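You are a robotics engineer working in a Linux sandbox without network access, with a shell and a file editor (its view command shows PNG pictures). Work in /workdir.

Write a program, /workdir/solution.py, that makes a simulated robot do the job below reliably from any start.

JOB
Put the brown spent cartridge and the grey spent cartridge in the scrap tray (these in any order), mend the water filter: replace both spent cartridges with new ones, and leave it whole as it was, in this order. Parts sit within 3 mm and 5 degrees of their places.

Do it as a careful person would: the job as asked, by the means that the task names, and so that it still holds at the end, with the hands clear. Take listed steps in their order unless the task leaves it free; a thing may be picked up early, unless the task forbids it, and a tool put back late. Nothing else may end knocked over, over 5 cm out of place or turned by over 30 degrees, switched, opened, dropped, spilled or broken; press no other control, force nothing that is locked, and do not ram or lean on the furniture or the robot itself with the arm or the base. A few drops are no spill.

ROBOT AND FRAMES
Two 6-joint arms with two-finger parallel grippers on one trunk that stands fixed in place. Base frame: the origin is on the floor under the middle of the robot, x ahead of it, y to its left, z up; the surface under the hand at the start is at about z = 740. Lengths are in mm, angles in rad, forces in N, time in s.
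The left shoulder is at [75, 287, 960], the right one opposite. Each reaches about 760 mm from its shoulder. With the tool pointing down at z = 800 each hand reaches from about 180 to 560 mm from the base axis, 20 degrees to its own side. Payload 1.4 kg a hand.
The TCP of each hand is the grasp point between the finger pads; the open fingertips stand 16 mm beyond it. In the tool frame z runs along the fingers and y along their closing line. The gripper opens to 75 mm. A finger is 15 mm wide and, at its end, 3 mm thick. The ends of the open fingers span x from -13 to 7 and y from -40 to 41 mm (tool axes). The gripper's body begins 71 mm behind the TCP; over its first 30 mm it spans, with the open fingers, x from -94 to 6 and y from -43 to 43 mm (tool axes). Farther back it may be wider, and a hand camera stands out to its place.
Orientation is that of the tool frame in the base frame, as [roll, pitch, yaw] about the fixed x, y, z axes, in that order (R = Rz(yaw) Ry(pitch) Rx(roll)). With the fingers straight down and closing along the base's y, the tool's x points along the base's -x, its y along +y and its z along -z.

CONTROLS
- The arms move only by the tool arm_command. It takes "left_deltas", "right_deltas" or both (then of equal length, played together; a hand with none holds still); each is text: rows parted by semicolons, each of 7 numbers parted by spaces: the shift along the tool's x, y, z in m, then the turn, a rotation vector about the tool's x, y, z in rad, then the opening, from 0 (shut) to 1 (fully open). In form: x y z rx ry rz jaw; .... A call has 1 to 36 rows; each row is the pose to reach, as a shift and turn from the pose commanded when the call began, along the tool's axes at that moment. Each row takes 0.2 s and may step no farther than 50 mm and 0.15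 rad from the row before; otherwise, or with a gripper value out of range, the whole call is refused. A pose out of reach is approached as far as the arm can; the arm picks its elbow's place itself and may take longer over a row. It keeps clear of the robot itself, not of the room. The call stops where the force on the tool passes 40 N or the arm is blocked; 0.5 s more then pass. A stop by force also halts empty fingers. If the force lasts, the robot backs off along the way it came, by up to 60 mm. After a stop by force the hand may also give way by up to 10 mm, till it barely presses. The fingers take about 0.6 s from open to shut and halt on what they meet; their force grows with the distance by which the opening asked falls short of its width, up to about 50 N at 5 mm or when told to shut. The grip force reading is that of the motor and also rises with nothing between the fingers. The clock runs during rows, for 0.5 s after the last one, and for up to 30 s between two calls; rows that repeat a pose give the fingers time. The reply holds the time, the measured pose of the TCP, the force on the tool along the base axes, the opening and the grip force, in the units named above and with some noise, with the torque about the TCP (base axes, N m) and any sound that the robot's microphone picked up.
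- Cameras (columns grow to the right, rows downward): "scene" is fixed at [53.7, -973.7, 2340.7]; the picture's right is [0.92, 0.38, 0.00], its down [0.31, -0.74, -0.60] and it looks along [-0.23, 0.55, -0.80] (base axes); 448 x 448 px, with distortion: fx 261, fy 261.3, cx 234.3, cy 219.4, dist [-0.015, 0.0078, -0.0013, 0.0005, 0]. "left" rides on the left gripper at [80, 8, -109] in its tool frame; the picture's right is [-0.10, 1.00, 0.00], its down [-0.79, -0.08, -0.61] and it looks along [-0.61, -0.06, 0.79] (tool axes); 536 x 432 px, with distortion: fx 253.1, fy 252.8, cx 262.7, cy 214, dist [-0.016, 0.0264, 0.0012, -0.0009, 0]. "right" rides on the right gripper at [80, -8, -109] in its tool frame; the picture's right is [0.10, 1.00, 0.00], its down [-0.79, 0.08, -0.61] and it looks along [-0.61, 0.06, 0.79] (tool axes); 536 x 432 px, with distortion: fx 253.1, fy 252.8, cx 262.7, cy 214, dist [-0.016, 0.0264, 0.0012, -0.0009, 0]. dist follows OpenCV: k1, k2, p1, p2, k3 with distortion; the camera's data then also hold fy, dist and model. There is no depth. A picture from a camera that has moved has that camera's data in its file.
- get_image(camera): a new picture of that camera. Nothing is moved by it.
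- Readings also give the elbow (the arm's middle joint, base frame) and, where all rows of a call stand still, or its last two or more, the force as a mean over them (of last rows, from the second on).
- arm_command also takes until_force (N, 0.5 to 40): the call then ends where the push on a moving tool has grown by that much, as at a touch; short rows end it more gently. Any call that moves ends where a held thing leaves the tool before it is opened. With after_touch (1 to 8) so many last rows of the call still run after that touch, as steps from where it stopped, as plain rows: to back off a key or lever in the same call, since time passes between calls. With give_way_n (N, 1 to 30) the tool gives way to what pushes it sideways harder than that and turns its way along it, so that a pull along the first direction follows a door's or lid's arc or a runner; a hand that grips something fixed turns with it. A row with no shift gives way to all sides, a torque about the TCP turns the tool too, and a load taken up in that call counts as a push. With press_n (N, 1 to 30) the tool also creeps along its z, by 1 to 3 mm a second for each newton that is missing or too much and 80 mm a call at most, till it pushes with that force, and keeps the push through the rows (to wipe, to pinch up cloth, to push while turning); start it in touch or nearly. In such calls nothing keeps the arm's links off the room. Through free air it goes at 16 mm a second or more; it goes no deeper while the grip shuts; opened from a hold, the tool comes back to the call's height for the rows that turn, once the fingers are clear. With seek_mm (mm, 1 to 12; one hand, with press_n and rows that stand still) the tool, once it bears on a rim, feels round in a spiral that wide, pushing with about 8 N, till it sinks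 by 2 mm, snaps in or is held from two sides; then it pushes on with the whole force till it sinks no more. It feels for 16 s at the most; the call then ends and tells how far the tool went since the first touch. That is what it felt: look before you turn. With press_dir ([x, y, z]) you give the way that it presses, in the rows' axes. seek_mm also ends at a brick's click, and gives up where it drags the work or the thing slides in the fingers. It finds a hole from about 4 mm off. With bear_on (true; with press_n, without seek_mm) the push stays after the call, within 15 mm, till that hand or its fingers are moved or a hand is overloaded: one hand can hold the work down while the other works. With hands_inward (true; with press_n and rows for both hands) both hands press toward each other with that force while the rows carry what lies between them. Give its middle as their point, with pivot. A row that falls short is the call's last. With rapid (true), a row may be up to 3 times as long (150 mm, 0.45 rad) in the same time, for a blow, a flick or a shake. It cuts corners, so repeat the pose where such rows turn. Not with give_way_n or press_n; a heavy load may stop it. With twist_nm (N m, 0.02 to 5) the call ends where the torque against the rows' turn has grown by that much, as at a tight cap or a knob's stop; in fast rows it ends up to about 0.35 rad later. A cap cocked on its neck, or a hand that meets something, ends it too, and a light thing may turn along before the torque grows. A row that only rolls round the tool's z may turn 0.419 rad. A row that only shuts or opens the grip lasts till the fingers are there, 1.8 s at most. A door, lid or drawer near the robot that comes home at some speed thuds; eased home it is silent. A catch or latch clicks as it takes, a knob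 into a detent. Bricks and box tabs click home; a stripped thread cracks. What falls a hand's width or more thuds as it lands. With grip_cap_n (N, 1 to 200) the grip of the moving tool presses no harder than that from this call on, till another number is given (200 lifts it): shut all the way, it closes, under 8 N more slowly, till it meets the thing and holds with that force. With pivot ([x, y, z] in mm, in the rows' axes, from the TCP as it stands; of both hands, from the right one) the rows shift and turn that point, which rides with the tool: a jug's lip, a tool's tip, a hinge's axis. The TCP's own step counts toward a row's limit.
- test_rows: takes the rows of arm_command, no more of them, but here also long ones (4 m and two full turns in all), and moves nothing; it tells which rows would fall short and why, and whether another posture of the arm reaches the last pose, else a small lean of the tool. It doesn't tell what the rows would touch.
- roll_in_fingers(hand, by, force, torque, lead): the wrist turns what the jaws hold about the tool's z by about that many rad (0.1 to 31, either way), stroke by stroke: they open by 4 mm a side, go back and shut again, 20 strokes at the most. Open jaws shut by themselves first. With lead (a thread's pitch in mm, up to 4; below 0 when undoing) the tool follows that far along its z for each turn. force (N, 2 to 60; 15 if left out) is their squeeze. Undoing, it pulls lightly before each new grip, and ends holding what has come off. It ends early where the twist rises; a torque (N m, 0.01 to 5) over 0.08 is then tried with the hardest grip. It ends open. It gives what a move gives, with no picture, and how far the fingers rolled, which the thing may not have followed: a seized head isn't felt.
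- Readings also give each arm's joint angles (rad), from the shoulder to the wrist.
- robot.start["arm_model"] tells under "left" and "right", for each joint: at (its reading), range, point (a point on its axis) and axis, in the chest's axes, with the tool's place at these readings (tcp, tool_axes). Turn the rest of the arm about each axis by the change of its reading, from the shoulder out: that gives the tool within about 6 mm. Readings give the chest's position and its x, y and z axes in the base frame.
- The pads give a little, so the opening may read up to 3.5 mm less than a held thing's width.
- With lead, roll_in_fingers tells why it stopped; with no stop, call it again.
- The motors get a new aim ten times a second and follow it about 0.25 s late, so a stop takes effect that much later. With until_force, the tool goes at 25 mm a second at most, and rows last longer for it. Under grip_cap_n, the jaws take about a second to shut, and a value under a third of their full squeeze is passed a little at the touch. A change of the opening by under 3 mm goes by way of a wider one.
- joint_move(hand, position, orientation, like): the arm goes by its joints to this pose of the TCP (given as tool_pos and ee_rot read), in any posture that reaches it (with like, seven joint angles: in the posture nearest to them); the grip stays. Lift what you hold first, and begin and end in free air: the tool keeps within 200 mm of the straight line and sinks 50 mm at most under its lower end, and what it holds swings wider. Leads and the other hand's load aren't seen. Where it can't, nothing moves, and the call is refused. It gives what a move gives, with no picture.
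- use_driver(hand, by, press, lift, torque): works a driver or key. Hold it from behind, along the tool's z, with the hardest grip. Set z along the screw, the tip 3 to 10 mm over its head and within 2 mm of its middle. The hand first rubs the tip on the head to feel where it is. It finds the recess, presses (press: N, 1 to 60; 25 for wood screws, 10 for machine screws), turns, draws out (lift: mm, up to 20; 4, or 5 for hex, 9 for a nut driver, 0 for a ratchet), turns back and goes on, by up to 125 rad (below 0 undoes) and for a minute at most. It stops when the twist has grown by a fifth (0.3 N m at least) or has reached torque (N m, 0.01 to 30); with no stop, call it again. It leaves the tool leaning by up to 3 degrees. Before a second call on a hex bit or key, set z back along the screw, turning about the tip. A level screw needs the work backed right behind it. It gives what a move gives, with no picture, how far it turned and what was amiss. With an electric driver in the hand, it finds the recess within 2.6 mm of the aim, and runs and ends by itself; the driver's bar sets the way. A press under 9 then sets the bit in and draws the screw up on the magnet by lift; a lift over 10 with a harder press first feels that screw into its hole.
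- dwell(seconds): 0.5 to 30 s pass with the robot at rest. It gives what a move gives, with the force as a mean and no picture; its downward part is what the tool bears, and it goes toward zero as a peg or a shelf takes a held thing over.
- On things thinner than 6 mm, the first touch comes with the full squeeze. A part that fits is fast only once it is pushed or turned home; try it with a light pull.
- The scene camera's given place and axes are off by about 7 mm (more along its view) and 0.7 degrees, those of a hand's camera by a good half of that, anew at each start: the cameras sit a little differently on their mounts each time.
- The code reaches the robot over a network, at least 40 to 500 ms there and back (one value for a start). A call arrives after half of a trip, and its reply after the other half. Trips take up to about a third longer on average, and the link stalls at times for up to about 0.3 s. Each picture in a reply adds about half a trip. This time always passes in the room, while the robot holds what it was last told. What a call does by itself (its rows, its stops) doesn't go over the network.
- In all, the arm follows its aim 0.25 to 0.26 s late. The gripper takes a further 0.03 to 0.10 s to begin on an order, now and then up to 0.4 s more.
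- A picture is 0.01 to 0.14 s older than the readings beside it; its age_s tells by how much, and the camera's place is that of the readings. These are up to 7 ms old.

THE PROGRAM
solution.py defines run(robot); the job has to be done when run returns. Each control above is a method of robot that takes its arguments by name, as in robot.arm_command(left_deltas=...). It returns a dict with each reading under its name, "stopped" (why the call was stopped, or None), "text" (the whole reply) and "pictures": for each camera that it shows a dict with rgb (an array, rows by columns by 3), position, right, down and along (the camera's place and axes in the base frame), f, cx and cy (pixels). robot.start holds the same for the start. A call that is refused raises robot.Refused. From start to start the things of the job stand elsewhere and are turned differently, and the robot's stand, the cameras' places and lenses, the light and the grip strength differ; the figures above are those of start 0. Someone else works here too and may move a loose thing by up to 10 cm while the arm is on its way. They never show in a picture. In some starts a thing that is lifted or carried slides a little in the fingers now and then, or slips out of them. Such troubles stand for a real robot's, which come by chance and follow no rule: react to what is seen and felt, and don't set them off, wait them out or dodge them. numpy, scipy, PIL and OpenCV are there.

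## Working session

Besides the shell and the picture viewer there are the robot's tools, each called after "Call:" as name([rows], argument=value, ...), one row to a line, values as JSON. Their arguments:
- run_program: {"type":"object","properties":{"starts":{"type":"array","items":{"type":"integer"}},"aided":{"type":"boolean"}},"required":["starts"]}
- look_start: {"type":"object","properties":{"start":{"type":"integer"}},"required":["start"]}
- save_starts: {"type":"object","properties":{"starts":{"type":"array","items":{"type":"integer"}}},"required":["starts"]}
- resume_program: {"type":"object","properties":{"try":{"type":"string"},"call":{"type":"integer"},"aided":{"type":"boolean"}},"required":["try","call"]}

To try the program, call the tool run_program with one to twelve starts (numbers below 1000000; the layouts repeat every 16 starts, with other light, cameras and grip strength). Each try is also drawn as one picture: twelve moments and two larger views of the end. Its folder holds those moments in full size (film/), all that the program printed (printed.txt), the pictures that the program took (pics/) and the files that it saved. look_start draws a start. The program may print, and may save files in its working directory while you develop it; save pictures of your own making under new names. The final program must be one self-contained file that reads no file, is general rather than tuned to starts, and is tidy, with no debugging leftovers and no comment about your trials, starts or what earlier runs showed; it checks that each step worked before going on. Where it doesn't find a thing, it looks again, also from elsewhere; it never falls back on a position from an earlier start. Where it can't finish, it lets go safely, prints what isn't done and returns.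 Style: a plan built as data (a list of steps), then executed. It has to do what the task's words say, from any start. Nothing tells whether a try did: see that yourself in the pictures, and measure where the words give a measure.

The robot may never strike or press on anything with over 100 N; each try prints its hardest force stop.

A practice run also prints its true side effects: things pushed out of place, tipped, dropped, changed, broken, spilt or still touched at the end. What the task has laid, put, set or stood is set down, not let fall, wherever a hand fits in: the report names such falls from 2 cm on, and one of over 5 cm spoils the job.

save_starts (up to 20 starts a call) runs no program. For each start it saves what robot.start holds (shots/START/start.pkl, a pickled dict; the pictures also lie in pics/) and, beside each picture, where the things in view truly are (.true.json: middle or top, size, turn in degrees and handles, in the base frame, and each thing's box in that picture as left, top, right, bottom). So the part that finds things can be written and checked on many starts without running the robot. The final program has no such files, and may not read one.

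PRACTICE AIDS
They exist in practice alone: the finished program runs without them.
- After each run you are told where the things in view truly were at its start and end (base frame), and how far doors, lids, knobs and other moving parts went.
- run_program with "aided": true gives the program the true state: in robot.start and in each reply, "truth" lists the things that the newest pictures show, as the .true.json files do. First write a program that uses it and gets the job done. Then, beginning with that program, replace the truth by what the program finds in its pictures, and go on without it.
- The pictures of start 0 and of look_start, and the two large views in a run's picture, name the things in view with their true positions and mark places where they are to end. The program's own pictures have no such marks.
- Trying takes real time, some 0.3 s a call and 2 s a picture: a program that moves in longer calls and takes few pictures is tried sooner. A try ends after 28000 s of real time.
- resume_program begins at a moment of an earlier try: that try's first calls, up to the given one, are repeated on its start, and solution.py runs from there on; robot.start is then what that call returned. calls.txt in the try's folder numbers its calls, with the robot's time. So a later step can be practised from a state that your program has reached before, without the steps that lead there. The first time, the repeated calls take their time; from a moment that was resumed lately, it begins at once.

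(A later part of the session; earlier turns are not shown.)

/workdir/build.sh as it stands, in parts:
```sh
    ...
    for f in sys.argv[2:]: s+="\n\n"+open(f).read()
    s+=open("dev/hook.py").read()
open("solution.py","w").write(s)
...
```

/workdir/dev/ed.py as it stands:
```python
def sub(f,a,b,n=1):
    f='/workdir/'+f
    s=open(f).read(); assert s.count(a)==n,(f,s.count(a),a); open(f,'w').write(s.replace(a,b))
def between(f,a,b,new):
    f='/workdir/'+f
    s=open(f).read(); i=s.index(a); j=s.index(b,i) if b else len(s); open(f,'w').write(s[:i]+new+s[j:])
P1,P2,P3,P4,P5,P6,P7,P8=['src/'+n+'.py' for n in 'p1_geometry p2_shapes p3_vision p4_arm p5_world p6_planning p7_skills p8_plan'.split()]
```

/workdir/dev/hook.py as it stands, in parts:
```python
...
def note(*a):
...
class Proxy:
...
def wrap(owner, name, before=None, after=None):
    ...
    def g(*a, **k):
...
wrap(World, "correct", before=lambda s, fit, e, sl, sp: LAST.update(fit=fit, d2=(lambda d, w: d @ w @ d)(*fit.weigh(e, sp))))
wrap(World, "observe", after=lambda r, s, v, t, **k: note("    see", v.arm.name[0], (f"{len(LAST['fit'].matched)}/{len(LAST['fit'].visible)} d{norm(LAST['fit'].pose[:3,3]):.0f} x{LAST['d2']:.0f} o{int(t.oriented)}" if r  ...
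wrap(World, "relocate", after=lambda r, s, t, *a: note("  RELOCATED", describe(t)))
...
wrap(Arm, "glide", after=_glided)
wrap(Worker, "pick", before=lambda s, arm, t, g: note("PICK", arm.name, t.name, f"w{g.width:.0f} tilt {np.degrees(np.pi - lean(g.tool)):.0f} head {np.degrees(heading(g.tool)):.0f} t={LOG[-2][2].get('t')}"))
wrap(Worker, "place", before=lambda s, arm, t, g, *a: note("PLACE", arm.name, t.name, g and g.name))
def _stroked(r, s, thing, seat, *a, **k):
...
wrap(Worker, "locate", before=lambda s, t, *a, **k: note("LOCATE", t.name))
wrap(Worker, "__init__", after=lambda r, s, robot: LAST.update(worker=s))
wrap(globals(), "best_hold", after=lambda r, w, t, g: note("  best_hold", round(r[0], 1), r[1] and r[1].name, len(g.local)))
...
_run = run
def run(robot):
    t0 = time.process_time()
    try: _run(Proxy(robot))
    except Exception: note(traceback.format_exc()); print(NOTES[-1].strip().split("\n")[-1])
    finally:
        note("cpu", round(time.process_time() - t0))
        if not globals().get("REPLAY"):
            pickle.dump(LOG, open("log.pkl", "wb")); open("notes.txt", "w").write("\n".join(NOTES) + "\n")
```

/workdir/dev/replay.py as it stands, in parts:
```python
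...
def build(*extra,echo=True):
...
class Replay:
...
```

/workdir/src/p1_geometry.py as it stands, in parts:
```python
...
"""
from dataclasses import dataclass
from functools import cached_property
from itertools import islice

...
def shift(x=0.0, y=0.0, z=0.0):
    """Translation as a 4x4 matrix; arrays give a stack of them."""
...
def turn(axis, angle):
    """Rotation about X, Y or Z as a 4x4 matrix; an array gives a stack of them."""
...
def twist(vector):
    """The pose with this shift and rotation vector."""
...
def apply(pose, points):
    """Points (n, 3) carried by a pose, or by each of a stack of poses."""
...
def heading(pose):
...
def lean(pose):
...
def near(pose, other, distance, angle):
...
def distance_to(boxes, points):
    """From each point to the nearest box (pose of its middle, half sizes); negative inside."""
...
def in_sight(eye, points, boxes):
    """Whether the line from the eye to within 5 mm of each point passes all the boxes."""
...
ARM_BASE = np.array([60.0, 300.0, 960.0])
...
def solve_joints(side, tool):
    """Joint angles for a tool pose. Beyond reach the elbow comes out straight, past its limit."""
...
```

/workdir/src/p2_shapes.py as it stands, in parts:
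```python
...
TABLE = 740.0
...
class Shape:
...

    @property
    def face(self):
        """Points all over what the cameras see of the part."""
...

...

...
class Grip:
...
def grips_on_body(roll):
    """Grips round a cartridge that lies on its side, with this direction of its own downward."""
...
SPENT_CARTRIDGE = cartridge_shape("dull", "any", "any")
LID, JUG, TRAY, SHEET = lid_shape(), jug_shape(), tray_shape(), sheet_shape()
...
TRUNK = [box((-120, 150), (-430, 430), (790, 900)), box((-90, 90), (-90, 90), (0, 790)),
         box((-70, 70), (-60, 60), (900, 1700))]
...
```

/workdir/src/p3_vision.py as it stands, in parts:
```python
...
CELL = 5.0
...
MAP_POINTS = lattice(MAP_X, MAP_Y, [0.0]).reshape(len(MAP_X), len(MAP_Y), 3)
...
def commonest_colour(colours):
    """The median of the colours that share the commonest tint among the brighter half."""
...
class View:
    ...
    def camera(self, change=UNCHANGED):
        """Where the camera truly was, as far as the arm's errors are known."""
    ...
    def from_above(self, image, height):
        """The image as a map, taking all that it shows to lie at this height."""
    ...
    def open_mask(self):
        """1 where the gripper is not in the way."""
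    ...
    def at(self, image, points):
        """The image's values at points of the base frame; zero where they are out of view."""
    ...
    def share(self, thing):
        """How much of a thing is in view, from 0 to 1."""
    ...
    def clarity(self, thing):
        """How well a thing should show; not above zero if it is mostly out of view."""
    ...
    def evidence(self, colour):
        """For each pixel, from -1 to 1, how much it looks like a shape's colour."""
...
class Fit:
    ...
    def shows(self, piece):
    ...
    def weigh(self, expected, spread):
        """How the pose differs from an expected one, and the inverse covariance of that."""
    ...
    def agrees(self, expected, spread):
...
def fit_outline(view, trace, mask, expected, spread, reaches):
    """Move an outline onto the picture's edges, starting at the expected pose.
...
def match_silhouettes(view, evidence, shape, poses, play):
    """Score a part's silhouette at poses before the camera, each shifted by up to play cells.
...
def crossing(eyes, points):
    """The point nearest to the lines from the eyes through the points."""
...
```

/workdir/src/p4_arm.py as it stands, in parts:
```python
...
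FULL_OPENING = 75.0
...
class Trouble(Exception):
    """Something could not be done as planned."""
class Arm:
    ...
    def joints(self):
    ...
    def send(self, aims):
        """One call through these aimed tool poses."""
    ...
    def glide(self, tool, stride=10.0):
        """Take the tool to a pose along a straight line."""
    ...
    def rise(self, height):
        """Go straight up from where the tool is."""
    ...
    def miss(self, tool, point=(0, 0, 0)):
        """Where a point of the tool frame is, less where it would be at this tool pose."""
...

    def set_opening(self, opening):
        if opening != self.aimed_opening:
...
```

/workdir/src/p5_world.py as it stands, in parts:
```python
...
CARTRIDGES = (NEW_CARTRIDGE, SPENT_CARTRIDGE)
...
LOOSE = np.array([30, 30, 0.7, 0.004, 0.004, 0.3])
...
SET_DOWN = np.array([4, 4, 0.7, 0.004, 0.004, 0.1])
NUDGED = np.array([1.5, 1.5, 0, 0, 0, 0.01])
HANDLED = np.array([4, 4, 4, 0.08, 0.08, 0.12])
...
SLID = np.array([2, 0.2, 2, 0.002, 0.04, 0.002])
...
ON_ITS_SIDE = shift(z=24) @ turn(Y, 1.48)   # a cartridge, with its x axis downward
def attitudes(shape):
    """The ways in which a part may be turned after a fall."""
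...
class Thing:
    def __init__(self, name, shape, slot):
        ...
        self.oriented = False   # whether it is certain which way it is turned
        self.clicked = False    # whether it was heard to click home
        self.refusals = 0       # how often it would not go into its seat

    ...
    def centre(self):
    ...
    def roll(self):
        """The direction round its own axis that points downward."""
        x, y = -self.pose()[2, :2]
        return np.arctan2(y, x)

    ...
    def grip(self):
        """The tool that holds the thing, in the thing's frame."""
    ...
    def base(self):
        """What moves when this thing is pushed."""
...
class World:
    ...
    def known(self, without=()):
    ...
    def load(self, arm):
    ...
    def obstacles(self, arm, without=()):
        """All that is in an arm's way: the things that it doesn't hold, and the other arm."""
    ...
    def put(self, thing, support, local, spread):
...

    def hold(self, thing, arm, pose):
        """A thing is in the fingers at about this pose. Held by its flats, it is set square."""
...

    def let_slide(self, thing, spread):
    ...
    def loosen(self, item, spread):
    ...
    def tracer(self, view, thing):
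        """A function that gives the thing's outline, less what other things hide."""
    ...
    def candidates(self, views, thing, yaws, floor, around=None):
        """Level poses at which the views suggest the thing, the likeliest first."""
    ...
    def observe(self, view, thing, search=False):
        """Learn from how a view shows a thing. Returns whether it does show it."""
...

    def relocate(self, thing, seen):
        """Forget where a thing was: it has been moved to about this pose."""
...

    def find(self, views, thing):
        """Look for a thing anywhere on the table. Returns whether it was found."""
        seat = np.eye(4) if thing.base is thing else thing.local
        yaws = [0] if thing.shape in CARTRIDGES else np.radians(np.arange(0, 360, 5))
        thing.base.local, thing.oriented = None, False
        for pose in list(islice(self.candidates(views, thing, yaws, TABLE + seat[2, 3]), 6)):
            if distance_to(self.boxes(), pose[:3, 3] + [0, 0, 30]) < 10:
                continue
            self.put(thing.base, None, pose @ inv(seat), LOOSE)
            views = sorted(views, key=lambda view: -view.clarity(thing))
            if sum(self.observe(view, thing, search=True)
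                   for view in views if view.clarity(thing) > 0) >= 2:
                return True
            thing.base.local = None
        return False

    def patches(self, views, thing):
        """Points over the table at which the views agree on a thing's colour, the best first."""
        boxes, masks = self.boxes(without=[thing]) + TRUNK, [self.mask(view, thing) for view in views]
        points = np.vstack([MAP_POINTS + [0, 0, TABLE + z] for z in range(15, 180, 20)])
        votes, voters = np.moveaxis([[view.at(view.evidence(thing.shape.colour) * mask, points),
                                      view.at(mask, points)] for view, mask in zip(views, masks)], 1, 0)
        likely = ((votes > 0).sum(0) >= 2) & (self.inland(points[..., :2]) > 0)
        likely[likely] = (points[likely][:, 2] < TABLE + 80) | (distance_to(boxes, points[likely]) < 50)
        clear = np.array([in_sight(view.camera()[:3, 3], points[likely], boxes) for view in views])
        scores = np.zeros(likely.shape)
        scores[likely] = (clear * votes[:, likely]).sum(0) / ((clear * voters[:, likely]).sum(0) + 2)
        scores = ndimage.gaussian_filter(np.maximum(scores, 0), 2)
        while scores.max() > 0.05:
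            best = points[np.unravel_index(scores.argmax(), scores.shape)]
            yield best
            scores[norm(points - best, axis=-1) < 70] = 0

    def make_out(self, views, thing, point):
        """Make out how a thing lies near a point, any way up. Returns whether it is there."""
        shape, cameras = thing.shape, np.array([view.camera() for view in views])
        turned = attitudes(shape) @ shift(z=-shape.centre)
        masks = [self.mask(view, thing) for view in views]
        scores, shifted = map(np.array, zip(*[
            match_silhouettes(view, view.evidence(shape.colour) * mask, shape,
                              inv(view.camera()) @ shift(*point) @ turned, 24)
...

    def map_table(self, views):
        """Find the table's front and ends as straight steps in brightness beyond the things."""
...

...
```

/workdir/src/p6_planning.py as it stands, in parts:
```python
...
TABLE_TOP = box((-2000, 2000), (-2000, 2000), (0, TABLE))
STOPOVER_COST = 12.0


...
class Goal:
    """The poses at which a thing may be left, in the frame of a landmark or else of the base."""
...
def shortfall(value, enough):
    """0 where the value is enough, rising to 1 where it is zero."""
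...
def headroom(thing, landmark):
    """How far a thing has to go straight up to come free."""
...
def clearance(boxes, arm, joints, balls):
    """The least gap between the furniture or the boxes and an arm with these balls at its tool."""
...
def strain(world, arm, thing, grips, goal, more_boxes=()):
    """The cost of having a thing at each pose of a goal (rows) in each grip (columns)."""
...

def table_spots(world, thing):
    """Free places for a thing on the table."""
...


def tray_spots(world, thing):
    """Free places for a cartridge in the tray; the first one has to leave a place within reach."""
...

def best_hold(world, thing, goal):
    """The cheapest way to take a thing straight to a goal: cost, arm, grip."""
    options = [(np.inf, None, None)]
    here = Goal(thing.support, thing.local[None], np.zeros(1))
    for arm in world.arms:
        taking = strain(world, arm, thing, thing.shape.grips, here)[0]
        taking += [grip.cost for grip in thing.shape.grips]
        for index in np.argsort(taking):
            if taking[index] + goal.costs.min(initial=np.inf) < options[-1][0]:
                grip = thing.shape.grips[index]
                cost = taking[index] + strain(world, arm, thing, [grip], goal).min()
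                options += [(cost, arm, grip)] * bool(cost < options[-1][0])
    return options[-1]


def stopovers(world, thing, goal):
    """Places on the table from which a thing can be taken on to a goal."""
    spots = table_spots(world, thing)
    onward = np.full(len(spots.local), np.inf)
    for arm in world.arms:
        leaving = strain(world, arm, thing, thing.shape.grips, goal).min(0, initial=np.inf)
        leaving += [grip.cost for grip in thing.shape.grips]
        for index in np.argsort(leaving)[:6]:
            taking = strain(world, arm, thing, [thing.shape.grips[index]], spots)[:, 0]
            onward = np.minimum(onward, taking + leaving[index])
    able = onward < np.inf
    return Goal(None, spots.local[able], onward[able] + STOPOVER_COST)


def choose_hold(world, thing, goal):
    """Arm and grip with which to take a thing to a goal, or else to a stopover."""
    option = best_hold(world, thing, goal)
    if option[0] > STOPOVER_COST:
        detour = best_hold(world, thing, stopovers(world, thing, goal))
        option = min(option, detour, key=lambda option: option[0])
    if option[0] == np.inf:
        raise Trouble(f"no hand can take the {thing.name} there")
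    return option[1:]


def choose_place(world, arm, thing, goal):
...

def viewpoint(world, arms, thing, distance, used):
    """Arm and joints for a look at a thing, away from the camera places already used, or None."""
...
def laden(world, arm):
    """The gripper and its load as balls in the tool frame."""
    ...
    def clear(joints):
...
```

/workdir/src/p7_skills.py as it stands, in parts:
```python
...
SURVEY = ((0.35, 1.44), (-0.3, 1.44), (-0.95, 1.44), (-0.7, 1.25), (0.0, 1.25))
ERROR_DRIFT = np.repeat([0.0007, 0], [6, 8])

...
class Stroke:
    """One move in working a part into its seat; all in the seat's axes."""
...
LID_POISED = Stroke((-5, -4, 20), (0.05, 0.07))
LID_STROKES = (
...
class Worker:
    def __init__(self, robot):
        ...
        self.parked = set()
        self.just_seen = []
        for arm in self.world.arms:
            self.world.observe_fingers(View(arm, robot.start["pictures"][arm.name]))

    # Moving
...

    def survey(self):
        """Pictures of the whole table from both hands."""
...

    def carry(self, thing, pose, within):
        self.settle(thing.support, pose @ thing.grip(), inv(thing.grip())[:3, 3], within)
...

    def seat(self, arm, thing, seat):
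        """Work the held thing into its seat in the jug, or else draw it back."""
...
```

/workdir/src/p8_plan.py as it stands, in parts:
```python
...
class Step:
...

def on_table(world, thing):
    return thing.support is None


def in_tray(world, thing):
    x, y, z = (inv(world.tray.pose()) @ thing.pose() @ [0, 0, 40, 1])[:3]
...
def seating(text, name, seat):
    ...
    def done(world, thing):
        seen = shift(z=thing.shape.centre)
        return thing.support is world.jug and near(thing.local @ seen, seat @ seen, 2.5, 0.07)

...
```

View /workdir/runs/029_start23/film.png

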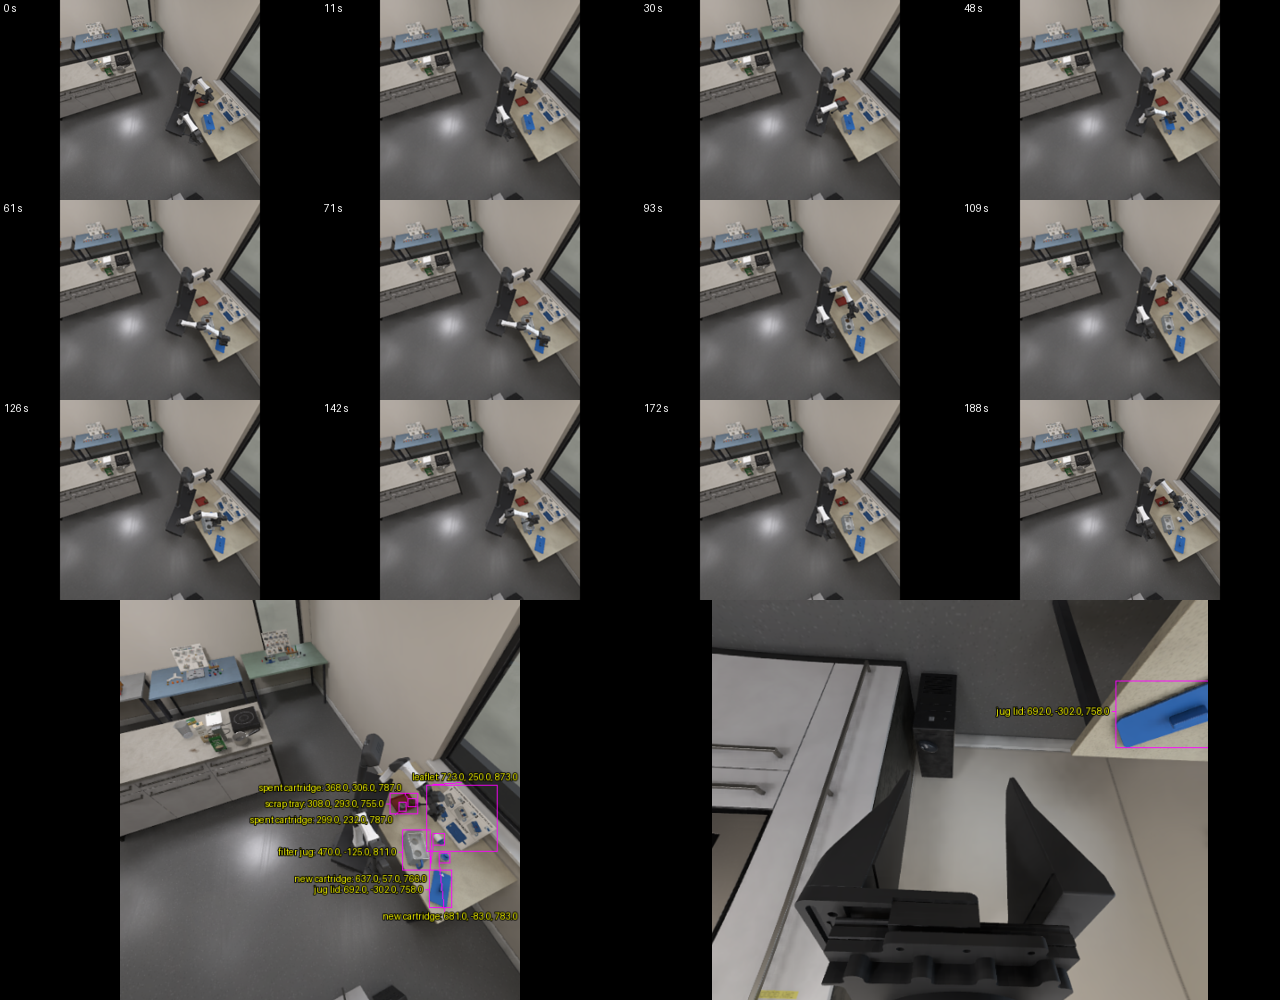

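```bash
cd /workdir/dev && cat > e6.py <<'E'
from ed import *
# ---- world
sub(P5,'''        self.clicked = False    # whether it was heard to click home
''','''        self.home = False       # whether it has been pressed home in its seat
''')
sub(P5,'''    @property
    def held(self):''','''    def top(self):
        return max(apply(self.pose(), piece.corners)[:, 2].max()
                   for piece in self.shape.pieces.values())

    @property
    def held(self):''')
sub(P5,'''        """The direction round its own axis that points downward."""
        x, y = -self.pose()[2, :2]
''','''        """The direction round its own axis that points downward, or away from the hand."""
        x, y = self.grip()[:2, 2] if self.held else -self.pose()[2, :2]
''')
sub(P5,'''    def hold(self, thing, arm, pose):''','''    def lose(self, thing):
        self.put(thing, None, None, 0)
        thing.oriented = False

    def hold(self, thing, arm, pose):''')
sub(P5,'''    def relocate(self, thing, seen):''','''    def take_in(self, view, wanted=None):
        """Learn from all that a view shows. Returns the things that it shows."""
        inside = [thing for thing in self.cartridges if thing.support is self.jug]
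        covered = [self.jug, *inside] if self.lid.support is self.jug else []
        shown = []
        for thing in self.known(without=[self.sheet, *covered]):
            if thing.support is view.arm:
                shown += [thing] * self.observe(view, thing, search=True)
            elif view.clarity(thing) > 0:
                loose = thing not in inside and not thing.held and lean(thing.pose()) < 0.1
                search = loose and (thing is wanted or view.share(thing) > 0.8)
                shown += [thing] * self.observe(view, thing, search)
        return shown

    def relocate(self, thing, seen):''')
between(P5,'    def find(self, views, thing):','    def map_table(','''    def find(self, views, thing):
        """Look for a thing that stands anywhere on the table. Returns whether it was found."""
        seat = np.eye(4) if thing.base is thing else thing.local
        yaws = [0] if thing.shape in CARTRIDGES else np.radians(np.arange(0, 360, 5))
        before, thing.base.local, thing.oriented = thing.base.local, None, False
        if thing is self.jug:   # its rim looks the same either way round
            yaws = yaws[np.cos(yaws - heading(before)) > 0]
        for pose in list(islice(self.candidates(views, thing, yaws, TABLE + seat[2, 3]), 6)):
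            if distance_to(self.boxes(), pose[:3, 3] + [0, 0, 30]) < 10 and thing is not self.tray:
                continue
            self.put(thing.base, None, pose @ inv(seat), LOOSE)
            views = sorted(views, key=lambda view: -view.clarity(thing))
            if sum(self.observe(view, thing, search=True)
                   for view in views if view.clarity(thing) > 0) >= 2:
                return True
            thing.base.local = None
        self.put(thing.base, None, before, LOOSE)
        return False

    def patches(self, views, thing):
        """Points over the table at which the views agree on a thing's colour, the best first."""
        boxes = self.boxes(without=[thing]) + TRUNK
        grid = np.array([MAP_POINTS + [0, 0, TABLE + z] for z in range(15, 180, 20)])
        votes, voters = np.zeros((2, *grid.shape[:3]))
        possible = (self.inland(grid[..., :2]) > 0) & (
            (grid[..., 2] < TABLE + 80) | (distance_to(boxes[:len(JUG.boxes)], grid) < 70))
        for view in views:
            mask = self.mask(view, thing)
            vote, voter = (np.array([view.at(image, layer) for layer in grid])
                           for image in (view.evidence(thing.shape.colour) * mask, mask))
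            shown = possible & (voter > 0)
            shown[shown] = in_sight(view.camera()[:3, 3], grid[shown], boxes)
            votes, voters = votes + shown * vote, voters + shown * voter
        scores = ndimage.gaussian_filter(np.maximum(votes - 1, 0) / (voters + 1), (0, 2, 2))
        while scores.max() > 0.02:
            best = grid[np.unravel_index(scores.argmax(), scores.shape)]
            yield best
            scores[norm(grid - best, axis=-1) < 70] = 0

    def tumbled_poses(self, views, thing):
        """Poses near the thing's present one, any way up, that the views suggest."""
        shape, cameras = thing.shape, np.array([view.camera() for view in views])
        poses = shift(*thing.centre()) @ attitudes(shape) @ shift(z=-shape.centre)
        scores, shifted = zip(*(
            match_silhouettes(view, view.evidence(shape.colour) * self.mask(view, thing), shape,
                              inv(view.camera()) @ poses, 24) for view in views))
        scores = np.sum(scores, axis=0)
        middles = (cameras[:, None] @ shifted @ [0, 0, shape.centre, 1])[..., :3]
        for _ in range(12):
            best = scores.argmax()
            scores[norm((poses - poses[best])[:, :3, :3], axis=(1, 2)) < 0.6] = -np.inf
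            yield shift(*crossing(cameras[:, :3, 3], middles[:, best]) - thing.centre()) @ poses[best]

    def fit_views(self, views, thing, pose):
        """Fit a thing's outline to several views at once. Returns the merit and the pose."""
        noise = np.diag((HANDLED / 3) ** 2)
        for spread in (25 * noise, 4 * noise, noise):
            merit, information, pull = 0, inv(spread), np.zeros(6)
            for view in views:
                expected = inv(view.camera()) @ pose
                fit = fit_outline(view, self.tracer(view, thing), self.mask(view, thing),
                                  expected, spread, (6, 3, 2))
                difference, weight = fit.weigh(expected, noise)
                if fit.agrees(expected, spread):
                    merit, information = merit + fit.merit, information + weight
                    pull += weight @ difference
            pose = pose @ twist(np.linalg.solve(information, pull))
        return merit, pose

    def make_out(self, views, thing):
        """Make out how a thing lies near where it is supposed. Returns whether it is there."""
        _, pose = max((self.fit_views(views, thing, pose)
                       for pose in self.tumbled_poses(views, thing)), key=lambda fit: fit[0])
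        self.put(thing, None, pose, HANDLED)
        if (np.abs(apply(inv(self.jug.pose()), thing.centre()[None])) < [113, 58, 250]).all():
            self.put(thing, self.jug, inv(self.jug.pose()) @ pose, HANDLED)
        if sum(self.observe(view, thing) for view in views) < 2:
            self.lose(thing)
        return thing.local is not None

''')
# ---- planning
between(P6,'def table_spots(','def tray_spots(','''def table_spots(world, thing, attitude=np.eye(4)):
    """Free places for a thing on the table; the best have room all round and are in easy reach."""
    boxes, balls = world.boxes(without=[thing]) + TRUNK, thing.shape.balls
    room = np.minimum(*(distance_to(boxes, MAP_POINTS + [0, 0, TABLE + z]) for z in (20, 60)))
    places = MAP_POINTS[::5, ::5][room[::5, ::5] > 45]
    x, y, _ = places[world.inland(places[:, :2]) > 50].T
    poses = shift(x, y, TABLE)[:, None] @ turn(Z, np.arange(16) * np.pi / 8) @ attitude
    poses = poses.reshape(-1, 4, 4)
    centres = apply(poses, balls[:, :3])[..., :2]
    cells = (centres - MAP_POINTS[0, 0, :2]) / CELL
    gap = (ndimage.map_coordinates(room, cells.T, order=1).T - balls[:, 3]).min(1)
    inland = (world.inland(centres) - balls[:, 3]).min(1) + 15
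    spare = FARTHEST_GRIP - norm(np.abs(poses[:, :2, 3]) - ARM_BASE[:2], axis=1)
    costs = 8 * shortfall(gap, 60) + 6 * shortfall(inland, 60) + 10 * shortfall(spare, 140)
    free = (gap > 12) & (inland > 0)
    return Goal(None, poses[free], costs[free])


''')
sub(P6,'STOPOVER_COST = 12.0\n','FARTHEST_GRIP = 680.0   # from the foot of an arm\nSTOPOVER_COST = 12.0\n')
between(P6,'def best_hold(','def viewpoint(','''def best_hold(world, thing, goal):
    """The cheapest way to take a thing straight to a goal: cost, arm, grip."""
    best, grips = (np.inf, None, None), thing.grips()
    here = Goal(thing.support, thing.local[None], np.zeros(1))
    for arm in world.arms:
        taking = strain(world, arm, thing, grips, here)[0] + [grip.cost for grip in grips]
        for index in np.argsort(taking):
            if taking[index] + goal.costs.min(initial=np.inf) < best[0]:
                cost = taking[index] + strain(world, arm, thing, [grips[index]], goal).min()
                if cost < best[0]:
                    best = cost, arm, grips[index]
    return best


def best_place(world, thing, goal):
    """The cheapest pose of a goal for a thing as it sits in the hand: cost, landmark, pose."""
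    arm = thing.support
    costs = strain(world, arm, thing, [Grip(thing.grip(), arm.opening, 0)], goal)[:, 0]
    if not np.isfinite(costs).any():
        return np.inf, None, None
    return costs.min(), goal.landmark, goal.local[costs.argmin()]


def stopovers(world, thing, goal, grips, attitude=np.eye(4)):
    """Places on the table from which one of these grips can take a thing on to a goal."""
    spots, few = table_spots(world, thing, attitude), np.argsort(goal.costs)[:300]
    goal = Goal(goal.landmark, goal.local[few], goal.costs[few])
    onward = np.full(len(spots.local), np.inf)
    for arm in world.arms:
        leaving = strain(world, arm, thing, grips, goal).min(0, initial=np.inf)
        leaving += [grip.cost for grip in grips]
        for index in np.argsort(leaving)[:6]:
            taking = strain(world, arm, thing, [grips[index]], spots)[:, 0]
            onward = np.minimum(onward, taking + leaving[index])
    able = onward < np.inf
    return Goal(None, spots.local[able], onward[able] + STOPOVER_COST)


def choose(best, world, thing, goal, bearable):
    """The best hold or place on the way to a goal.

    If the straight way costs more than is bearable, the thing may first be stood on the table.
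    A cartridge that can't even be stood up is first laid down in a handier direction.
    """
    options = [(np.inf,)]
    if thing.oriented or goal.landmark is not world.jug:
        options.append(best(world, thing, goal))
    if not options[-1][0] < bearable:
        goal = stopovers(world, thing, goal, thing.shape.grips)
        options.append(best(world, thing, goal))
    if thing.shape in CARTRIDGES and all(option[0] == np.inf for option in options):
        roll = thing.roll()
        goal = stopovers(world, thing, goal, grips_on_body(roll), ON_ITS_SIDE @ turn(Z, -roll))
        options.append(best(world, thing, goal))
    cost, *choice = min(options, key=lambda option: option[0])
    if cost == np.inf:
        raise Trouble(f"no hand can take the {thing.name} there")
    return choice


''')
# ---- skills
between(P7,'    def survey(self):','    def carry(self','''    def free_arms(self):
        return [arm for arm in self.world.arms if self.world.load(arm) is None]

    def survey(self):
        """Pictures of the whole table from the free hands, from other places each time."""
        views, (aside, forward) = [], next(self.survey_shifts)
        middle = (np.abs(MAP_POINTS[..., :2] - [500, 0]) < [180, 250]).all(-1)
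        for arm in self.free_arms():
            arm.set_opening(0)
            colours = []
            for swing, pitch in SURVEY:
                self.travel(arm, np.array([arm.side * (swing + aside), forward - 0.13,
                                           1.57 - forward, pitch, 0, 0]))
                view = arm.view()
                shown = middle & (view.from_above(view.open_mask(), TABLE) > 0.99)
                colours.append([view.from_above(channel, TABLE)[shown]
                                for channel in cv2.split(view.rgb)])
                views.append(view)
            arm.table_colour = commonest_colour(np.hstack(colours).T)
        return views

    def find_everything(self):
        world = self.world
        missing = [world.lid, world.tray, world.sheet, *world.cartridges[2:]]
        for _ in SURVEY_SHIFTS:
            views = self.survey()
            missing = [thing for thing in missing if not world.find(views, thing)]
            if not missing:
                world.map_table(views)
                return
        raise Trouble(f"the {missing[0].name} is nowhere to be seen")

    def look(self, arm, wanted=None):
        """Take a picture and learn from it. Returns the things that it shows."""
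        self.just_seen = self.world.take_in(arm.view(), wanted)
        return self.just_seen

    def look_round(self, thing, scales):
        """Take free hands to one viewpoint after another, and yield the arm each time."""
        arms, used = self.free_arms(), []
        distance = 230 if thing.shape in CARTRIDGES else 300 if len(arms) == 2 else 400
        for scale in scales:
            choice = viewpoint(self.world, arms, thing, scale * distance, used)
            if choice is not None:
                self.travel(*choice)
                used.append(choice[0].pose()[:3, 3])
                yield choice[0]
            for arm in set(self.world.arms) - set(arms):
                self.park(arm)

    def sure_of(self, thing):
        """Whether the last picture tells how to take a thing. The jug tells it for a spent one."""
        witness = thing.base if thing.shape is SPENT_CARTRIDGE else thing
        return (thing in self.just_seen or witness in self.just_seen) and bool(thing.grips())

    def locate(self, thing):
        """Look at a thing, from more sides if need be, till its pose is certain."""
        if thing.local is not None:
            for arm in self.look_round(thing, (1, 1, 1.4, 1, 1.7, 1)):
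                self.look(arm, thing)
                if self.sure_of(thing):
                    return
        self.search(thing)
        raise Trouble(f"the {thing.name} had to be searched for")

    def search(self, thing):
        """Look all over the table for a thing that has fallen or been moved."""
        world, views = self.world, self.survey()
        if thing.shape not in CARTRIDGES and world.find(views, thing):
            return
        if thing.shape.grips:
            world.lose(thing)
            for point in list(islice(world.patches(views, thing), 4)):
                world.put(thing, None, shift(*point) @ shift(z=-thing.shape.centre), HANDLED)
                close = [arm.view() for arm in self.look_round(thing, (1.1, 1.1, 1.1, 1.3))]
                if len(close) >= 2 and world.make_out(close, thing):
                    return
            world.lose(thing)
        raise Trouble(f"the {thing.name} is nowhere to be seen")

    # Handling

    def pick(self, thing, arm, grip):
        """Grip a thing and lift it clear."""
        world, lift, planned = self.world, headroom(thing, thing.support), thing.pose()

        def check_unmoved():
            if not near(thing.pose(), planned, 15, 0.25):
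                raise Trouble(f"the {thing.name} has moved")

        def approach():
            check_unmoved()
            arm.set_opening(grip.opening)
            self.travel(arm, solve_joints(arm.side, shift(z=min(lift, 50)) @ planned @ grip.tool))
            return self.look(arm)

        if not {thing, thing.base} & set(approach()):
            self.locate(thing)
            approach()
        check_unmoved()
        self.settle(arm, shift(z=24) @ thing.pose() @ grip.tool)
        self.look(arm)
        check_unmoved()
        self.settle(arm, thing.pose() @ grip.tool)
        arm.set_opening(0)
        if abs(arm.opening - grip.width) > 10:
            thing.oriented = False
            self.let_go(arm, thing, grip.opening)
            raise Trouble(f"the fingers missed the {thing.name}")
        thing.home = False
        world.loosen(thing.base, NUDGED)
        world.hold(thing, arm, thing.pose())
        arm.rise(lift)
        self.check_hold(thing)

    def check_hold(self, thing):
        """See how the thing now sits in the fingers. Returns all that the picture shows."""
        if thing.support.empty:
            raise Trouble(f"the {thing.name} has slipped out")
        self.world.let_slide(thing, SLID)
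        return self.look(thing.support)

    def let_go(self, arm, thing, opening):
        arm.set_opening(min(opening, FULL_OPENING))
        arm.rise(thing.top() + 42 - arm.tool()[2, 3])

    def place(self, thing, landmark, local):
        """Set the held thing down at a pose in the landmark's frame and let go."""
        world, arm, above = self.world, thing.support, shift(z=headroom(thing, landmark))
        planned = target = local if landmark is None else landmark.pose() @ local
        self.travel(arm, solve_joints(arm.side, above @ planned @ thing.grip()))
        if landmark not in self.check_hold(thing) + [None]:
            self.locate(landmark)
        if landmark is not None:
            target = landmark.pose() @ local
        if not near(target, planned, 12, 0.1):
            raise Trouble(f"the {landmark.name} has moved")
        if arm in self.parked:
            self.travel(arm, solve_joints(arm.side, above @ target @ thing.grip()))
            self.check_hold(thing)
        if landmark is world.jug:
            self.seat(thing, local)
        else:
            self.carry(thing, shift(z=12) @ target, within=2.5)
            arm.glide(shift(z=-4) @ target @ thing.grip(), stride=5)
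            world.put(thing, None, target, HANDLED if thing.lying else SET_DOWN)
        self.let_go(arm, thing, arm.opening + 30)
        self.look(arm)

''')
between(P7,'    def seat(self',None,'''    def seat(self, thing, seat):
        """Work the held thing into its seat in the jug, or else draw it back."""
        world, arm = self.world, thing.support
        thing.home = (self.click_on if thing is world.lid else self.insert)(thing, seat)
        world.loosen(world.jug, NUDGED if thing.home else 3 * NUDGED)
        if not thing.home:
            thing.refusals += 1
            thing.oriented = thing.refusals % 4 > 0     # in doubt, it is set down and taken anew
            top = (world.jug.pose() @ seat)[2, 3] + headroom(thing, world.jug)
            arm.rise(top - thing.pose()[2, 3])
            raise Trouble(f"the {thing.name} did not go home")
        arm.glide(shift(z=-1) @ arm.tool())
        world.put(thing, world.jug, inv(world.jug.pose()) @ thing.pose(), HANDLED)

    def insert(self, cartridge, socket):
        """Lower a cartridge into a socket and press it down. Returns whether it went in."""
        jug, socket = self.world.jug, socket @ turn(Z, (0, 0, 0.05, -0.05)[cartridge.refusals % 4])
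        self.carry(cartridge, jug.pose() @ socket @ shift(z=80), within=2.5)
        self.check_hold(cartridge)
        home = jug.pose() @ socket
        self.carry(cartridge, home @ shift(z=63), within=1.2)
        for height in (34, 10, -6):
            cartridge.support.glide(home @ shift(z=height) @ cartridge.grip(), stride=5)
            if (inv(home) @ cartridge.pose())[2, 3] > height + 14:
                return False
        self.stroke(cartridge, socket, Stroke(force=(0, 0, -12)))
        return True

    def click_on(self, lid, seat):
        """Work the lid into the jug and press it down. Returns whether it clicked."""
        side, lid.support.heard = (-1) ** lid.refusals, ""
        self.carry(lid, self.world.jug.pose() @ seat @ LID_POISED.pose(side), within=1.5)
        for stroke in LID_STROKES:
            self.stroke(lid, seat, stroke, side)
        return any(sound in lid.support.heard for sound in ("snap", "click"))

    def recover(self):
        """After a trouble: note what has slipped out, and lift the hands out of tight places."""
        world, self.just_seen = self.world, []
        for arm in world.arms:
            if world.load(arm) is not None:
                arm.rest()
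                if arm.empty:
                    world.lose(world.load(arm))
            if clearance(world.obstacles(arm), arm, arm.joints(), laden(world, arm)) < 10:
                arm.rise(50)

    def bring(self, thing, spots, done):
        """Move a thing to one of spots(world, thing), till done(world, thing) is seen to hold."""
        world = self.world
        for _ in range(ATTEMPTS):
            try:
                if self.troubled:
                    self.recover()
                    self.troubled = False
                if not thing.held:
                    if not self.sure_of(thing):
                        self.locate(thing)
                    if done(world, thing):
                        return
                    goal = spots(world, thing)
                    self.pick(thing, *choose(best_hold, world, thing, goal, STOPOVER_COST))
                self.place(thing, *choose(best_place, world, thing, spots(world, thing), np.inf))
            except Trouble as trouble:
                print(f"Trouble: {trouble}")
                self.troubled = True
        raise Trouble(f"{ATTEMPTS} attempts with the {thing.name} were in vain")

    def stand_back(self):
        """Set down whatever is still held, and take both hands clear."""
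        world = self.world
        with suppress(Trouble):
            self.recover()
        for arm in world.arms:
            thing = world.load(arm)
            with suppress(Trouble):
                if thing is not None:
                    goal = table_spots(world, thing)
                    self.place(thing, *choose(best_place, world, thing, goal, np.inf))
            with suppress(Trouble):
                if world.load(arm) is not None:
                    arm.sink()
                    world.put(thing, None, thing.pose(), HANDLED)
                    self.let_go(arm, thing, FULL_OPENING)
        for arm in world.arms:
            with suppress(Trouble):
                self.park(arm)
''')
sub(P7,'ERROR_DRIFT = ','SURVEY_SHIFTS = ((0, 0), (0.25, 0.2), (-0.2, 0.3))     # of swing and shoulder\nATTEMPTS = 16\nERROR_DRIFT = ')
sub(P7,'''        self.just_seen = []
        for arm in self.world.arms:''','''        self.just_seen = []
        self.troubled = False
        self.survey_shifts = cycle(SURVEY_SHIFTS)
        for arm in self.world.arms:''')
sub(P1,'from dataclasses import','from contextlib import suppress\nfrom dataclasses import')
sub(P1,'import islice','import cycle, islice')
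between(P4,'    def set_opening(',None,'''    def sink(self):
        """Go straight down in short steps, till the tool no longer follows."""
        for tool in shift(z=np.arange(0, -400, -8.0)) @ self.tool():
            self.glide(tool)
            if self.miss(tool)[2] > 8:
                return

    def rest(self):
        self.send([self.aimed_tool] * 2)

    def set_opening(self, opening):
        if opening != self.aimed_opening:
            self.aimed_opening = opening
            self.rest()

    @property
    def empty(self):
        """Whether the fingers have shut on nothing."""
        return self.opening < 5
''')
between(P8,'def on_table(','def in_tray(','''def on_table(world, thing):
    return thing.pose()[2, 3] < TABLE + 12 and lean(thing.pose()) < 0.1


''')
sub(P8,'return thing.support is world.jug and near(thing.local @ seen, seat @ seen, 2.5, 0.07)','return thing.home and near(thing.pose() @ seen, world.jug.pose() @ seat @ seen, 2.5, 0.07)')
between(P8,'def run(robot):',None,'''def run(robot):
    worker, steps = Worker(robot), build_plan()
    try:
        worker.get_ready()
        worker.find_everything()
        while steps:
            step = steps[0]
            worker.bring(worker.world.things[step.thing], step.spots, step.done)
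            print(f"Done: {steps.pop(0).text}")
    except Trouble as trouble:
        print(f"Giving up: {trouble}")
    finally:
        worker.stand_back()
        for step in steps:
            print(f"Not done: {step.text}")
''')
sub('dev/hook.py','before=lambda s, arm, t, g: note("PICK"','before=lambda s, t, arm, g: note("PICK"')
sub('dev/hook.py','before=lambda s, arm, t, g, *a: note("PLACE", arm.name, t.name, g and g.name))','before=lambda s, t, g, p: note("PLACE", t.support.name, t.name, g and g.name, p[:3, 3], f"lean {np.degrees(lean(p)):.0f}"))')
sub('dev/hook.py','wrap(Worker, "__init__"','''wrap(Worker, "search", before=lambda s, t: note("SEARCH", t.name))
wrap(World, "make_out", before=lambda s, v, t: note("MAKEOUT at", t.centre(), len(v)), after=lambda r, s, v, t: note("MAKEOUT", r))
wrap(World, "fit_views", after=lambda r, s, v, t, p: note("    fitv", r[0], (r[1] @ [0, 0, 43, 1])[:3], r[1][:3, 2] * 10, r[1][:3, 1] * 10))
wrap(Worker, "__init__"''')
E
python3 e6.py && cd .. && ./build.sh dev && python3 - <<'E'
import pickle
L=pickle.load(open('/workdir/runs/029_start23/log.pkl','rb'))
print(L[112][2]['text'][:1500]); print(L[113][2].keys())
E
```

```text
t: 187.7
left_tool_pos: [504.4, 44.3, 1029.2]
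left_ee_rot: [-3.03, 0.993, 2.727]
left_contact_force: [2.7, -1.6, 1.8]
left_wrist_torque: [0.07, 0.06, -0.04]
left_gripper_width: 0.0
left_grasp_force: 29.3
left_joint angles: [0.506, 0.243, 0.0, 1.648, 0.255, 1.536, 0.049]
left_elbow: [132.1, 260.8, 1215.6]
right_tool_pos: [215.4, -472.0, 1074.1]
right_ee_rot: [-3.114, 0.407, 2.281]
right_contact_force: [-0.5, 1.7, -0.1]
right_wrist_torque: [-0.02, 0.01, -0.03]
right_gripper_width: 61.3
right_grasp_force: 0.1
right_joint angles: [-0.81, -0.286, 0.0, 1.695, 1.328, 1.62, 0.047]
right_elbow: [22.8, -261.2, 1210.4]
left joints allow a turn about the tool's z of: [2.094, -1.92]
chest position: [-0.0, -0.1, 960.1]
chest axes: [[1.0, 0.0, 0.0], [0.0, 1.0, 0.0], [0.0, 0.0, 1.0]]
stopped in row 8 (left hand): the held thing left the tool; the commanded pose is now the measured one
dict_keys(['stopped', 'text', 'taken', 'truth', 'pictures'])
```

```bash
cd /workdir/dev && python3 - <<'E'
from ed import *
sub(P7,'''        return (thing in self.just_seen or witness in self.just_seen) and bool(thing.grips())''','''        return bool({thing, witness} & set(self.just_seen)) and (thing.oriented or thing.lying)''')
E
cd .. && ./build.sh dev
```

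```text
(no output)
```

Call:
run_program(starts=[23,19,20], aided=true)

```text
start 23: the program ran to its end; ended at 47 s after 28 calls; force stops 0; side effects: none; picture: runs/030_start23/film.png
truly, at the start (base frame, mm): spent cartridge middle [444.0, -74.0, 828.0], turned -66.0 degrees; scrap tray top [308.0, 293.0, 744.0], turned -45.0 degrees; spent cartridge middle [481.0, -157.0, 828.0], turned -66.0 degrees; filter jug middle [470.0, -125.0, 811.0], turned -66.0 degrees; new cartridge middle [492.0, 92.0, 783.0], turned -19.0 degrees; new cartridge middle [681.0, -83.0, 783.0], turned 156.0 degrees; jug lid middle [460.0, -103.0, 894.0], turned -66.0 degrees; scrap tray middle [308.0, 293.0, 755.0], turned -45.0 degrees
truly, at the end (base frame, mm): spent cartridge middle [444.0, -74.0, 828.0], turned -66.0 degrees; scrap tray top [308.0, 293.0, 744.0], turned -45.0 degrees; filter jug middle [470.0, -125.0, 811.0], turned -66.0 degrees; new cartridge middle [492.0, 92.0, 783.0], turned -19.0 degrees; new cartridge middle [681.0, -83.0, 783.0], turned 156.0 degrees; jug lid middle [460.0, -103.0, 894.0], turned -66.0 degrees; scrap tray middle [308.0, 293.0, 755.0], turned -45.0 degrees
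Not done: take the lid off
Not done: scrap the front spent cartridge
Not done: scrap the rear spent cartridge
Not done: seat a new cartridge in the front socket
Not done: seat a new cartridge in the rear socket
Not done: click the lid on
TypeError: <lambda>() takes 4 positional arguments but 5 were given

start 19: the program ran to its end; ended at 53 s after 28 calls; force stops 0; side effects: none; picture: runs/030_start19/film.png
truly, at the start (base frame, mm): spent cartridge middle [427.0, -24.0, 828.0], turned -40.0 degrees; scrap tray top [449.0, 223.0, 744.0], turned -45.0 degrees; filter jug middle [473.0, -58.0, 811.0], turned -40.0 degrees; new cartridge middle [698.0, -92.0, 783.0], turned 38.0 degrees; new cartridge middle [539.0, 74.0, 783.0], turned -100.0 degrees; jug lid middle [454.0, -42.0, 894.0], turned -40.0 degrees; scrap tray middle [449.0, 223.0, 755.0], turned -45.0 degrees
truly, at the end (base frame, mm): spent cartridge middle [427.0, -24.0, 828.0], turned -40.0 degrees; scrap tray top [449.0, 223.0, 744.0], turned -45.0 degrees; filter jug middle [473.0, -58.0, 811.0], turned -40.0 degrees; new cartridge middle [698.0, -92.0, 783.0], turned 38.0 degrees; new cartridge middle [539.0, 74.0, 783.0], turned -100.0 degrees; jug lid middle [454.0, -42.0, 894.0], turned -40.0 degrees
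Not done: take the lid off
Not done: scrap the front spent cartridge
Not done: scrap the rear spent cartridge
Not done: seat a new cartridge in the front socket
Not done: seat a new cartridge in the rear socket
Not done: click the lid on
TypeError: <lambda>() takes 4 positional arguments but 5 were given

start 20: the program ran to its end; ended at 56 s after 28 calls; force stops 0; side effects: none; picture: runs/030_start20/film.png
truly, at the start (base frame, mm): spent cartridge middle [380.0, -61.0, 828.0], turned -24.0 degrees; scrap tray top [308.0, 293.0, 744.0], turned -45.0 degrees; spent cartridge middle [462.0, -98.0, 828.0], turned -24.0 degrees; filter jug middle [433.0, -82.0, 811.0], turned -24.0 degrees; new cartridge middle [487.0, 143.0, 783.0], turned -40.0 degrees; new cartridge middle [644.0, -58.0, 783.0], turned 55.0 degrees; jug lid middle [411.0, -72.0, 894.0], turned -24.0 degrees; scrap tray middle [308.0, 293.0, 755.0], turned -45.0 degrees; leaflet middle [701.0, 168.0, 873.0], turned -41.0 degrees
truly, at the end (base frame, mm): spent cartridge middle [380.0, -61.0, 828.0], turned -24.0 degrees; scrap tray top [308.0, 293.0, 744.0], turned -45.0 degrees; filter jug middle [433.0, -82.0, 811.0], turned -24.0 degrees; new cartridge middle [487.0, 143.0, 783.0], turned -40.0 degrees; new cartridge middle [644.0, -58.0, 783.0], turned 55.0 degrees; jug lid middle [411.0, -72.0, 894.0], turned -24.0 degrees; scrap tray middle [308.0, 293.0, 755.0], turned -45.0 degrees
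Not done: take the lid off
Not done: scrap the front spent cartridge
Not done: scrap the rear spent cartridge
Not done: seat a new cartridge in the front socket
Not done: seat a new cartridge in the rear socket
Not done: click the lid on
TypeError: <lambda>() takes 4 positional arguments but 5 were given
```

```bash
cd /workdir && sed -i 's/after=lambda r, s, v, t, \*\*k: note("    see"/after=lambda r, s, v, t, *a, **k: note("    see"/' dev/hook.py && ./build.sh dev && cd dev && python3 - <<'E' 2>&1 | tail -8
from replay import *
G=build(echo=True); rb=Replay('029_start23',60)
try: G['run'](rb)
except End: pass
E
```

```text
DIVERGED 30 arm_command
Not done: take the lid off
Not done: scrap the front spent cartridge
Not done: scrap the rear spent cartridge
Not done: seat a new cartridge in the front socket
Not done: seat a new cartridge in the rear socket
Not done: click the lid on
[30] cpu 9
```

Call:
run_program(starts=[23,19,20], aided=true)

```text
start 23: the program ran to its end; ended at 179 s after 97 calls; force stops 0; side effects: none; picture: runs/031_start23/film.png
truly, at the start (base frame, mm): spent cartridge middle [444.0, -74.0, 828.0], turned -66.0 degrees; scrap tray top [308.0, 293.0, 744.0], turned -45.0 degrees; spent cartridge middle [481.0, -157.0, 828.0], turned -66.0 degrees; filter jug middle [470.0, -125.0, 811.0], turned -66.0 degrees; new cartridge middle [492.0, 92.0, 783.0], turned -19.0 degrees; new cartridge middle [681.0, -83.0, 783.0], turned 156.0 degrees; jug lid middle [460.0, -103.0, 894.0], turned -66.0 degrees; scrap tray middle [308.0, 293.0, 755.0], turned -45.0 degrees
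truly, at the end (base frame, mm): spent cartridge middle [367.0, 308.0, 787.0], turned -75.0 degrees; scrap tray top [308.0, 293.0, 744.0], turned -45.0 degrees; spent cartridge middle [295.0, 234.0, 787.0], turned -29.0 degrees; filter jug middle [470.0, -125.0, 811.0], turned -66.0 degrees; new cartridge middle [492.0, 92.0, 783.0], turned -19.0 degrees; new cartridge middle [681.0, -83.0, 783.0], turned 156.0 degrees; jug lid middle [245.0, 545.0, 758.0], turned -2.0 degrees; scrap tray middle [308.0, 293.0, 755.0], turned -45.0 degrees
Done: take the lid off
Done: scrap the front spent cartridge
Done: scrap the rear spent cartridge
Not done: seat a new cartridge in the front socket
Not done: seat a new cartridge in the rear socket
Not done: click the lid on
TypeError: can't multiply sequence by non-int of type 'numpy.bool'

start 19: the program ran to its end; ended at 510 s after 257 calls; force stops 0; side effects: none; picture: runs/031_start19/film.png
truly, at the start (base frame, mm): spent cartridge middle [427.0, -24.0, 828.0], turned -40.0 degrees; scrap tray top [449.0, 223.0, 744.0], turned -45.0 degrees; filter jug middle [473.0, -58.0, 811.0], turned -40.0 degrees; new cartridge middle [698.0, -92.0, 783.0], turned 38.0 degrees; new cartridge middle [539.0, 74.0, 783.0], turned -100.0 degrees; jug lid middle [454.0, -42.0, 894.0], turned -40.0 degrees; scrap tray middle [449.0, 223.0, 755.0], turned -45.0 degrees
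truly, at the end (base frame, mm): spent cartridge middle [505.0, 237.0, 787.0], turned -90.0 degrees; spent cartridge middle [439.0, 164.0, 787.0], turned -75.0 degrees; filter jug middle [473.0, -58.0, 811.0], turned -40.0 degrees; new cartridge middle [497.0, -82.0, 828.0], turned -40.0 degrees; new cartridge middle [428.0, -24.0, 828.0], turned -40.0 degrees; jug lid middle [454.0, -42.0, 894.0], turned -40.0 degrees
Done: take the lid off
Done: scrap the front spent cartridge
Done: scrap the rear spent cartridge
Done: seat a new cartridge in the front socket
Done: seat a new cartridge in the rear socket
Done: click the lid on

start 20: the program ran to its end; ended at 500 s after 239 calls; force stops 0; side effects: none; picture: runs/031_start20/film.png
truly, at the start (base frame, mm): spent cartridge middle [380.0, -61.0, 828.0], turned -24.0 degrees; scrap tray top [308.0, 293.0, 744.0], turned -45.0 degrees; spent cartridge middle [462.0, -98.0, 828.0], turned -24.0 degrees; filter jug middle [433.0, -82.0, 811.0], turned -24.0 degrees; new cartridge middle [487.0, 143.0, 783.0], turned -40.0 degrees; new cartridge middle [644.0, -58.0, 783.0], turned 55.0 degrees; jug lid middle [411.0, -72.0, 894.0], turned -24.0 degrees; scrap tray middle [308.0, 293.0, 755.0], turned -45.0 degrees; leaflet middle [701.0, 168.0, 873.0], turned -41.0 degrees
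truly, at the end (base frame, mm): spent cartridge middle [368.0, 307.0, 787.0], turned -105.0 degrees; spent cartridge middle [301.0, 237.0, 787.0], turned 60.0 degrees; filter jug middle [434.0, -82.0, 811.0], turned -25.0 degrees; new cartridge middle [381.0, -61.0, 828.0], turned -25.0 degrees; new cartridge middle [463.0, -98.0, 828.0], turned -26.0 degrees; jug lid middle [411.0, -71.0, 894.0], turned -25.0 degrees; scrap tray middle [308.0, 293.0, 755.0], turned -45.0 degrees
Done: take the lid off
Done: scrap the front spent cartridge
Done: scrap the rear spent cartridge
Done: seat a new cartridge in the front socket
Trouble: the second new cartridge did not go home
Trouble: the second new cartridge did not go home
Trouble: the second new cartridge did not go home
Done: seat a new cartridge in the rear socket
Done: click the lid on
```

```bash
cd /workdir && tail -8 runs/031_start23/notes.txt | cut -c1-160; grep -E "PICK|PLACE|TROUBLE|HEARD|RELOC" runs/031_start20/notes.txt | cut -c1-150
```

```text
    best, grips = (np.inf, None, None), thing.grips()
                                        ~~~~~~~~~~~^^
  File "solution.py", line 939, in grips
    return [*self.shape.grips * self.oriented, *grips_on_body(self.roll()) * self.lying]
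             ~~~~~~~~~~~~~~~~~^~~~~~~~~~~~~~~
TypeError: can't multiply sequence by non-int of type 'numpy.bool'

[97] cpu 18
[27] PICK right lid w18 tilt 40 head 180 t=51.0
[35]   HEARD pop STOPPED None
[36] PLACE right lid None [ 650. -300.  740.] lean 0
[47] PICK left front spent cartridge w12 tilt 20 head 180 t=88.3
[58] PLACE left front spent cartridge tray [-35. -52.   4.] lean 0
[68] PICK right rear spent cartridge w12 tilt 30 head 180 t=141.4
[79] PLACE right rear spent cartridge tray [-35.  52.   4.] lean 0
[103]   RELOCATED first new c [469.3 152.6 782.6] -38.2 lean 0.1 | err [-17.7   9.6  -0.4] 1.8 tilt 0
[103] PICK left first new cartridge w12 tilt 20 head 180 t=223.0
[113] PLACE left first new cartridge jug [-32.5   0.   45. ] lean 0
[136]   RELOCATED second new  [633.8 -44.2 782. ] 55.9 lean 0.1 | err [-10.2  13.8  -1. ] 0.9 tilt 0
[136] PICK left second new cartridge w34 tilt 50 head 107 t=287.7
[147] PLACE left second new cartridge jug [57.5  0.  45. ] lean 0
[158] TROUBLE the second new cartridge did not go home
[159] PLACE left second new cartridge jug [57.5  0.  45. ] lean 0
[173] TROUBLE the second new cartridge did not go home
[174] PLACE left second new cartridge jug [57.5  0.  45. ] lean 0
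[188] TROUBLE the second new cartridge did not go home
[189] PLACE left second new cartridge jug [57.5  0.  45. ] lean 0
[204] PICK right lid w18 tilt 40 head 180 t=412.5
[215] PLACE right lid jug [  0.   0. 135.] lean 0
[233]   HEARD snap STOPPED None
```

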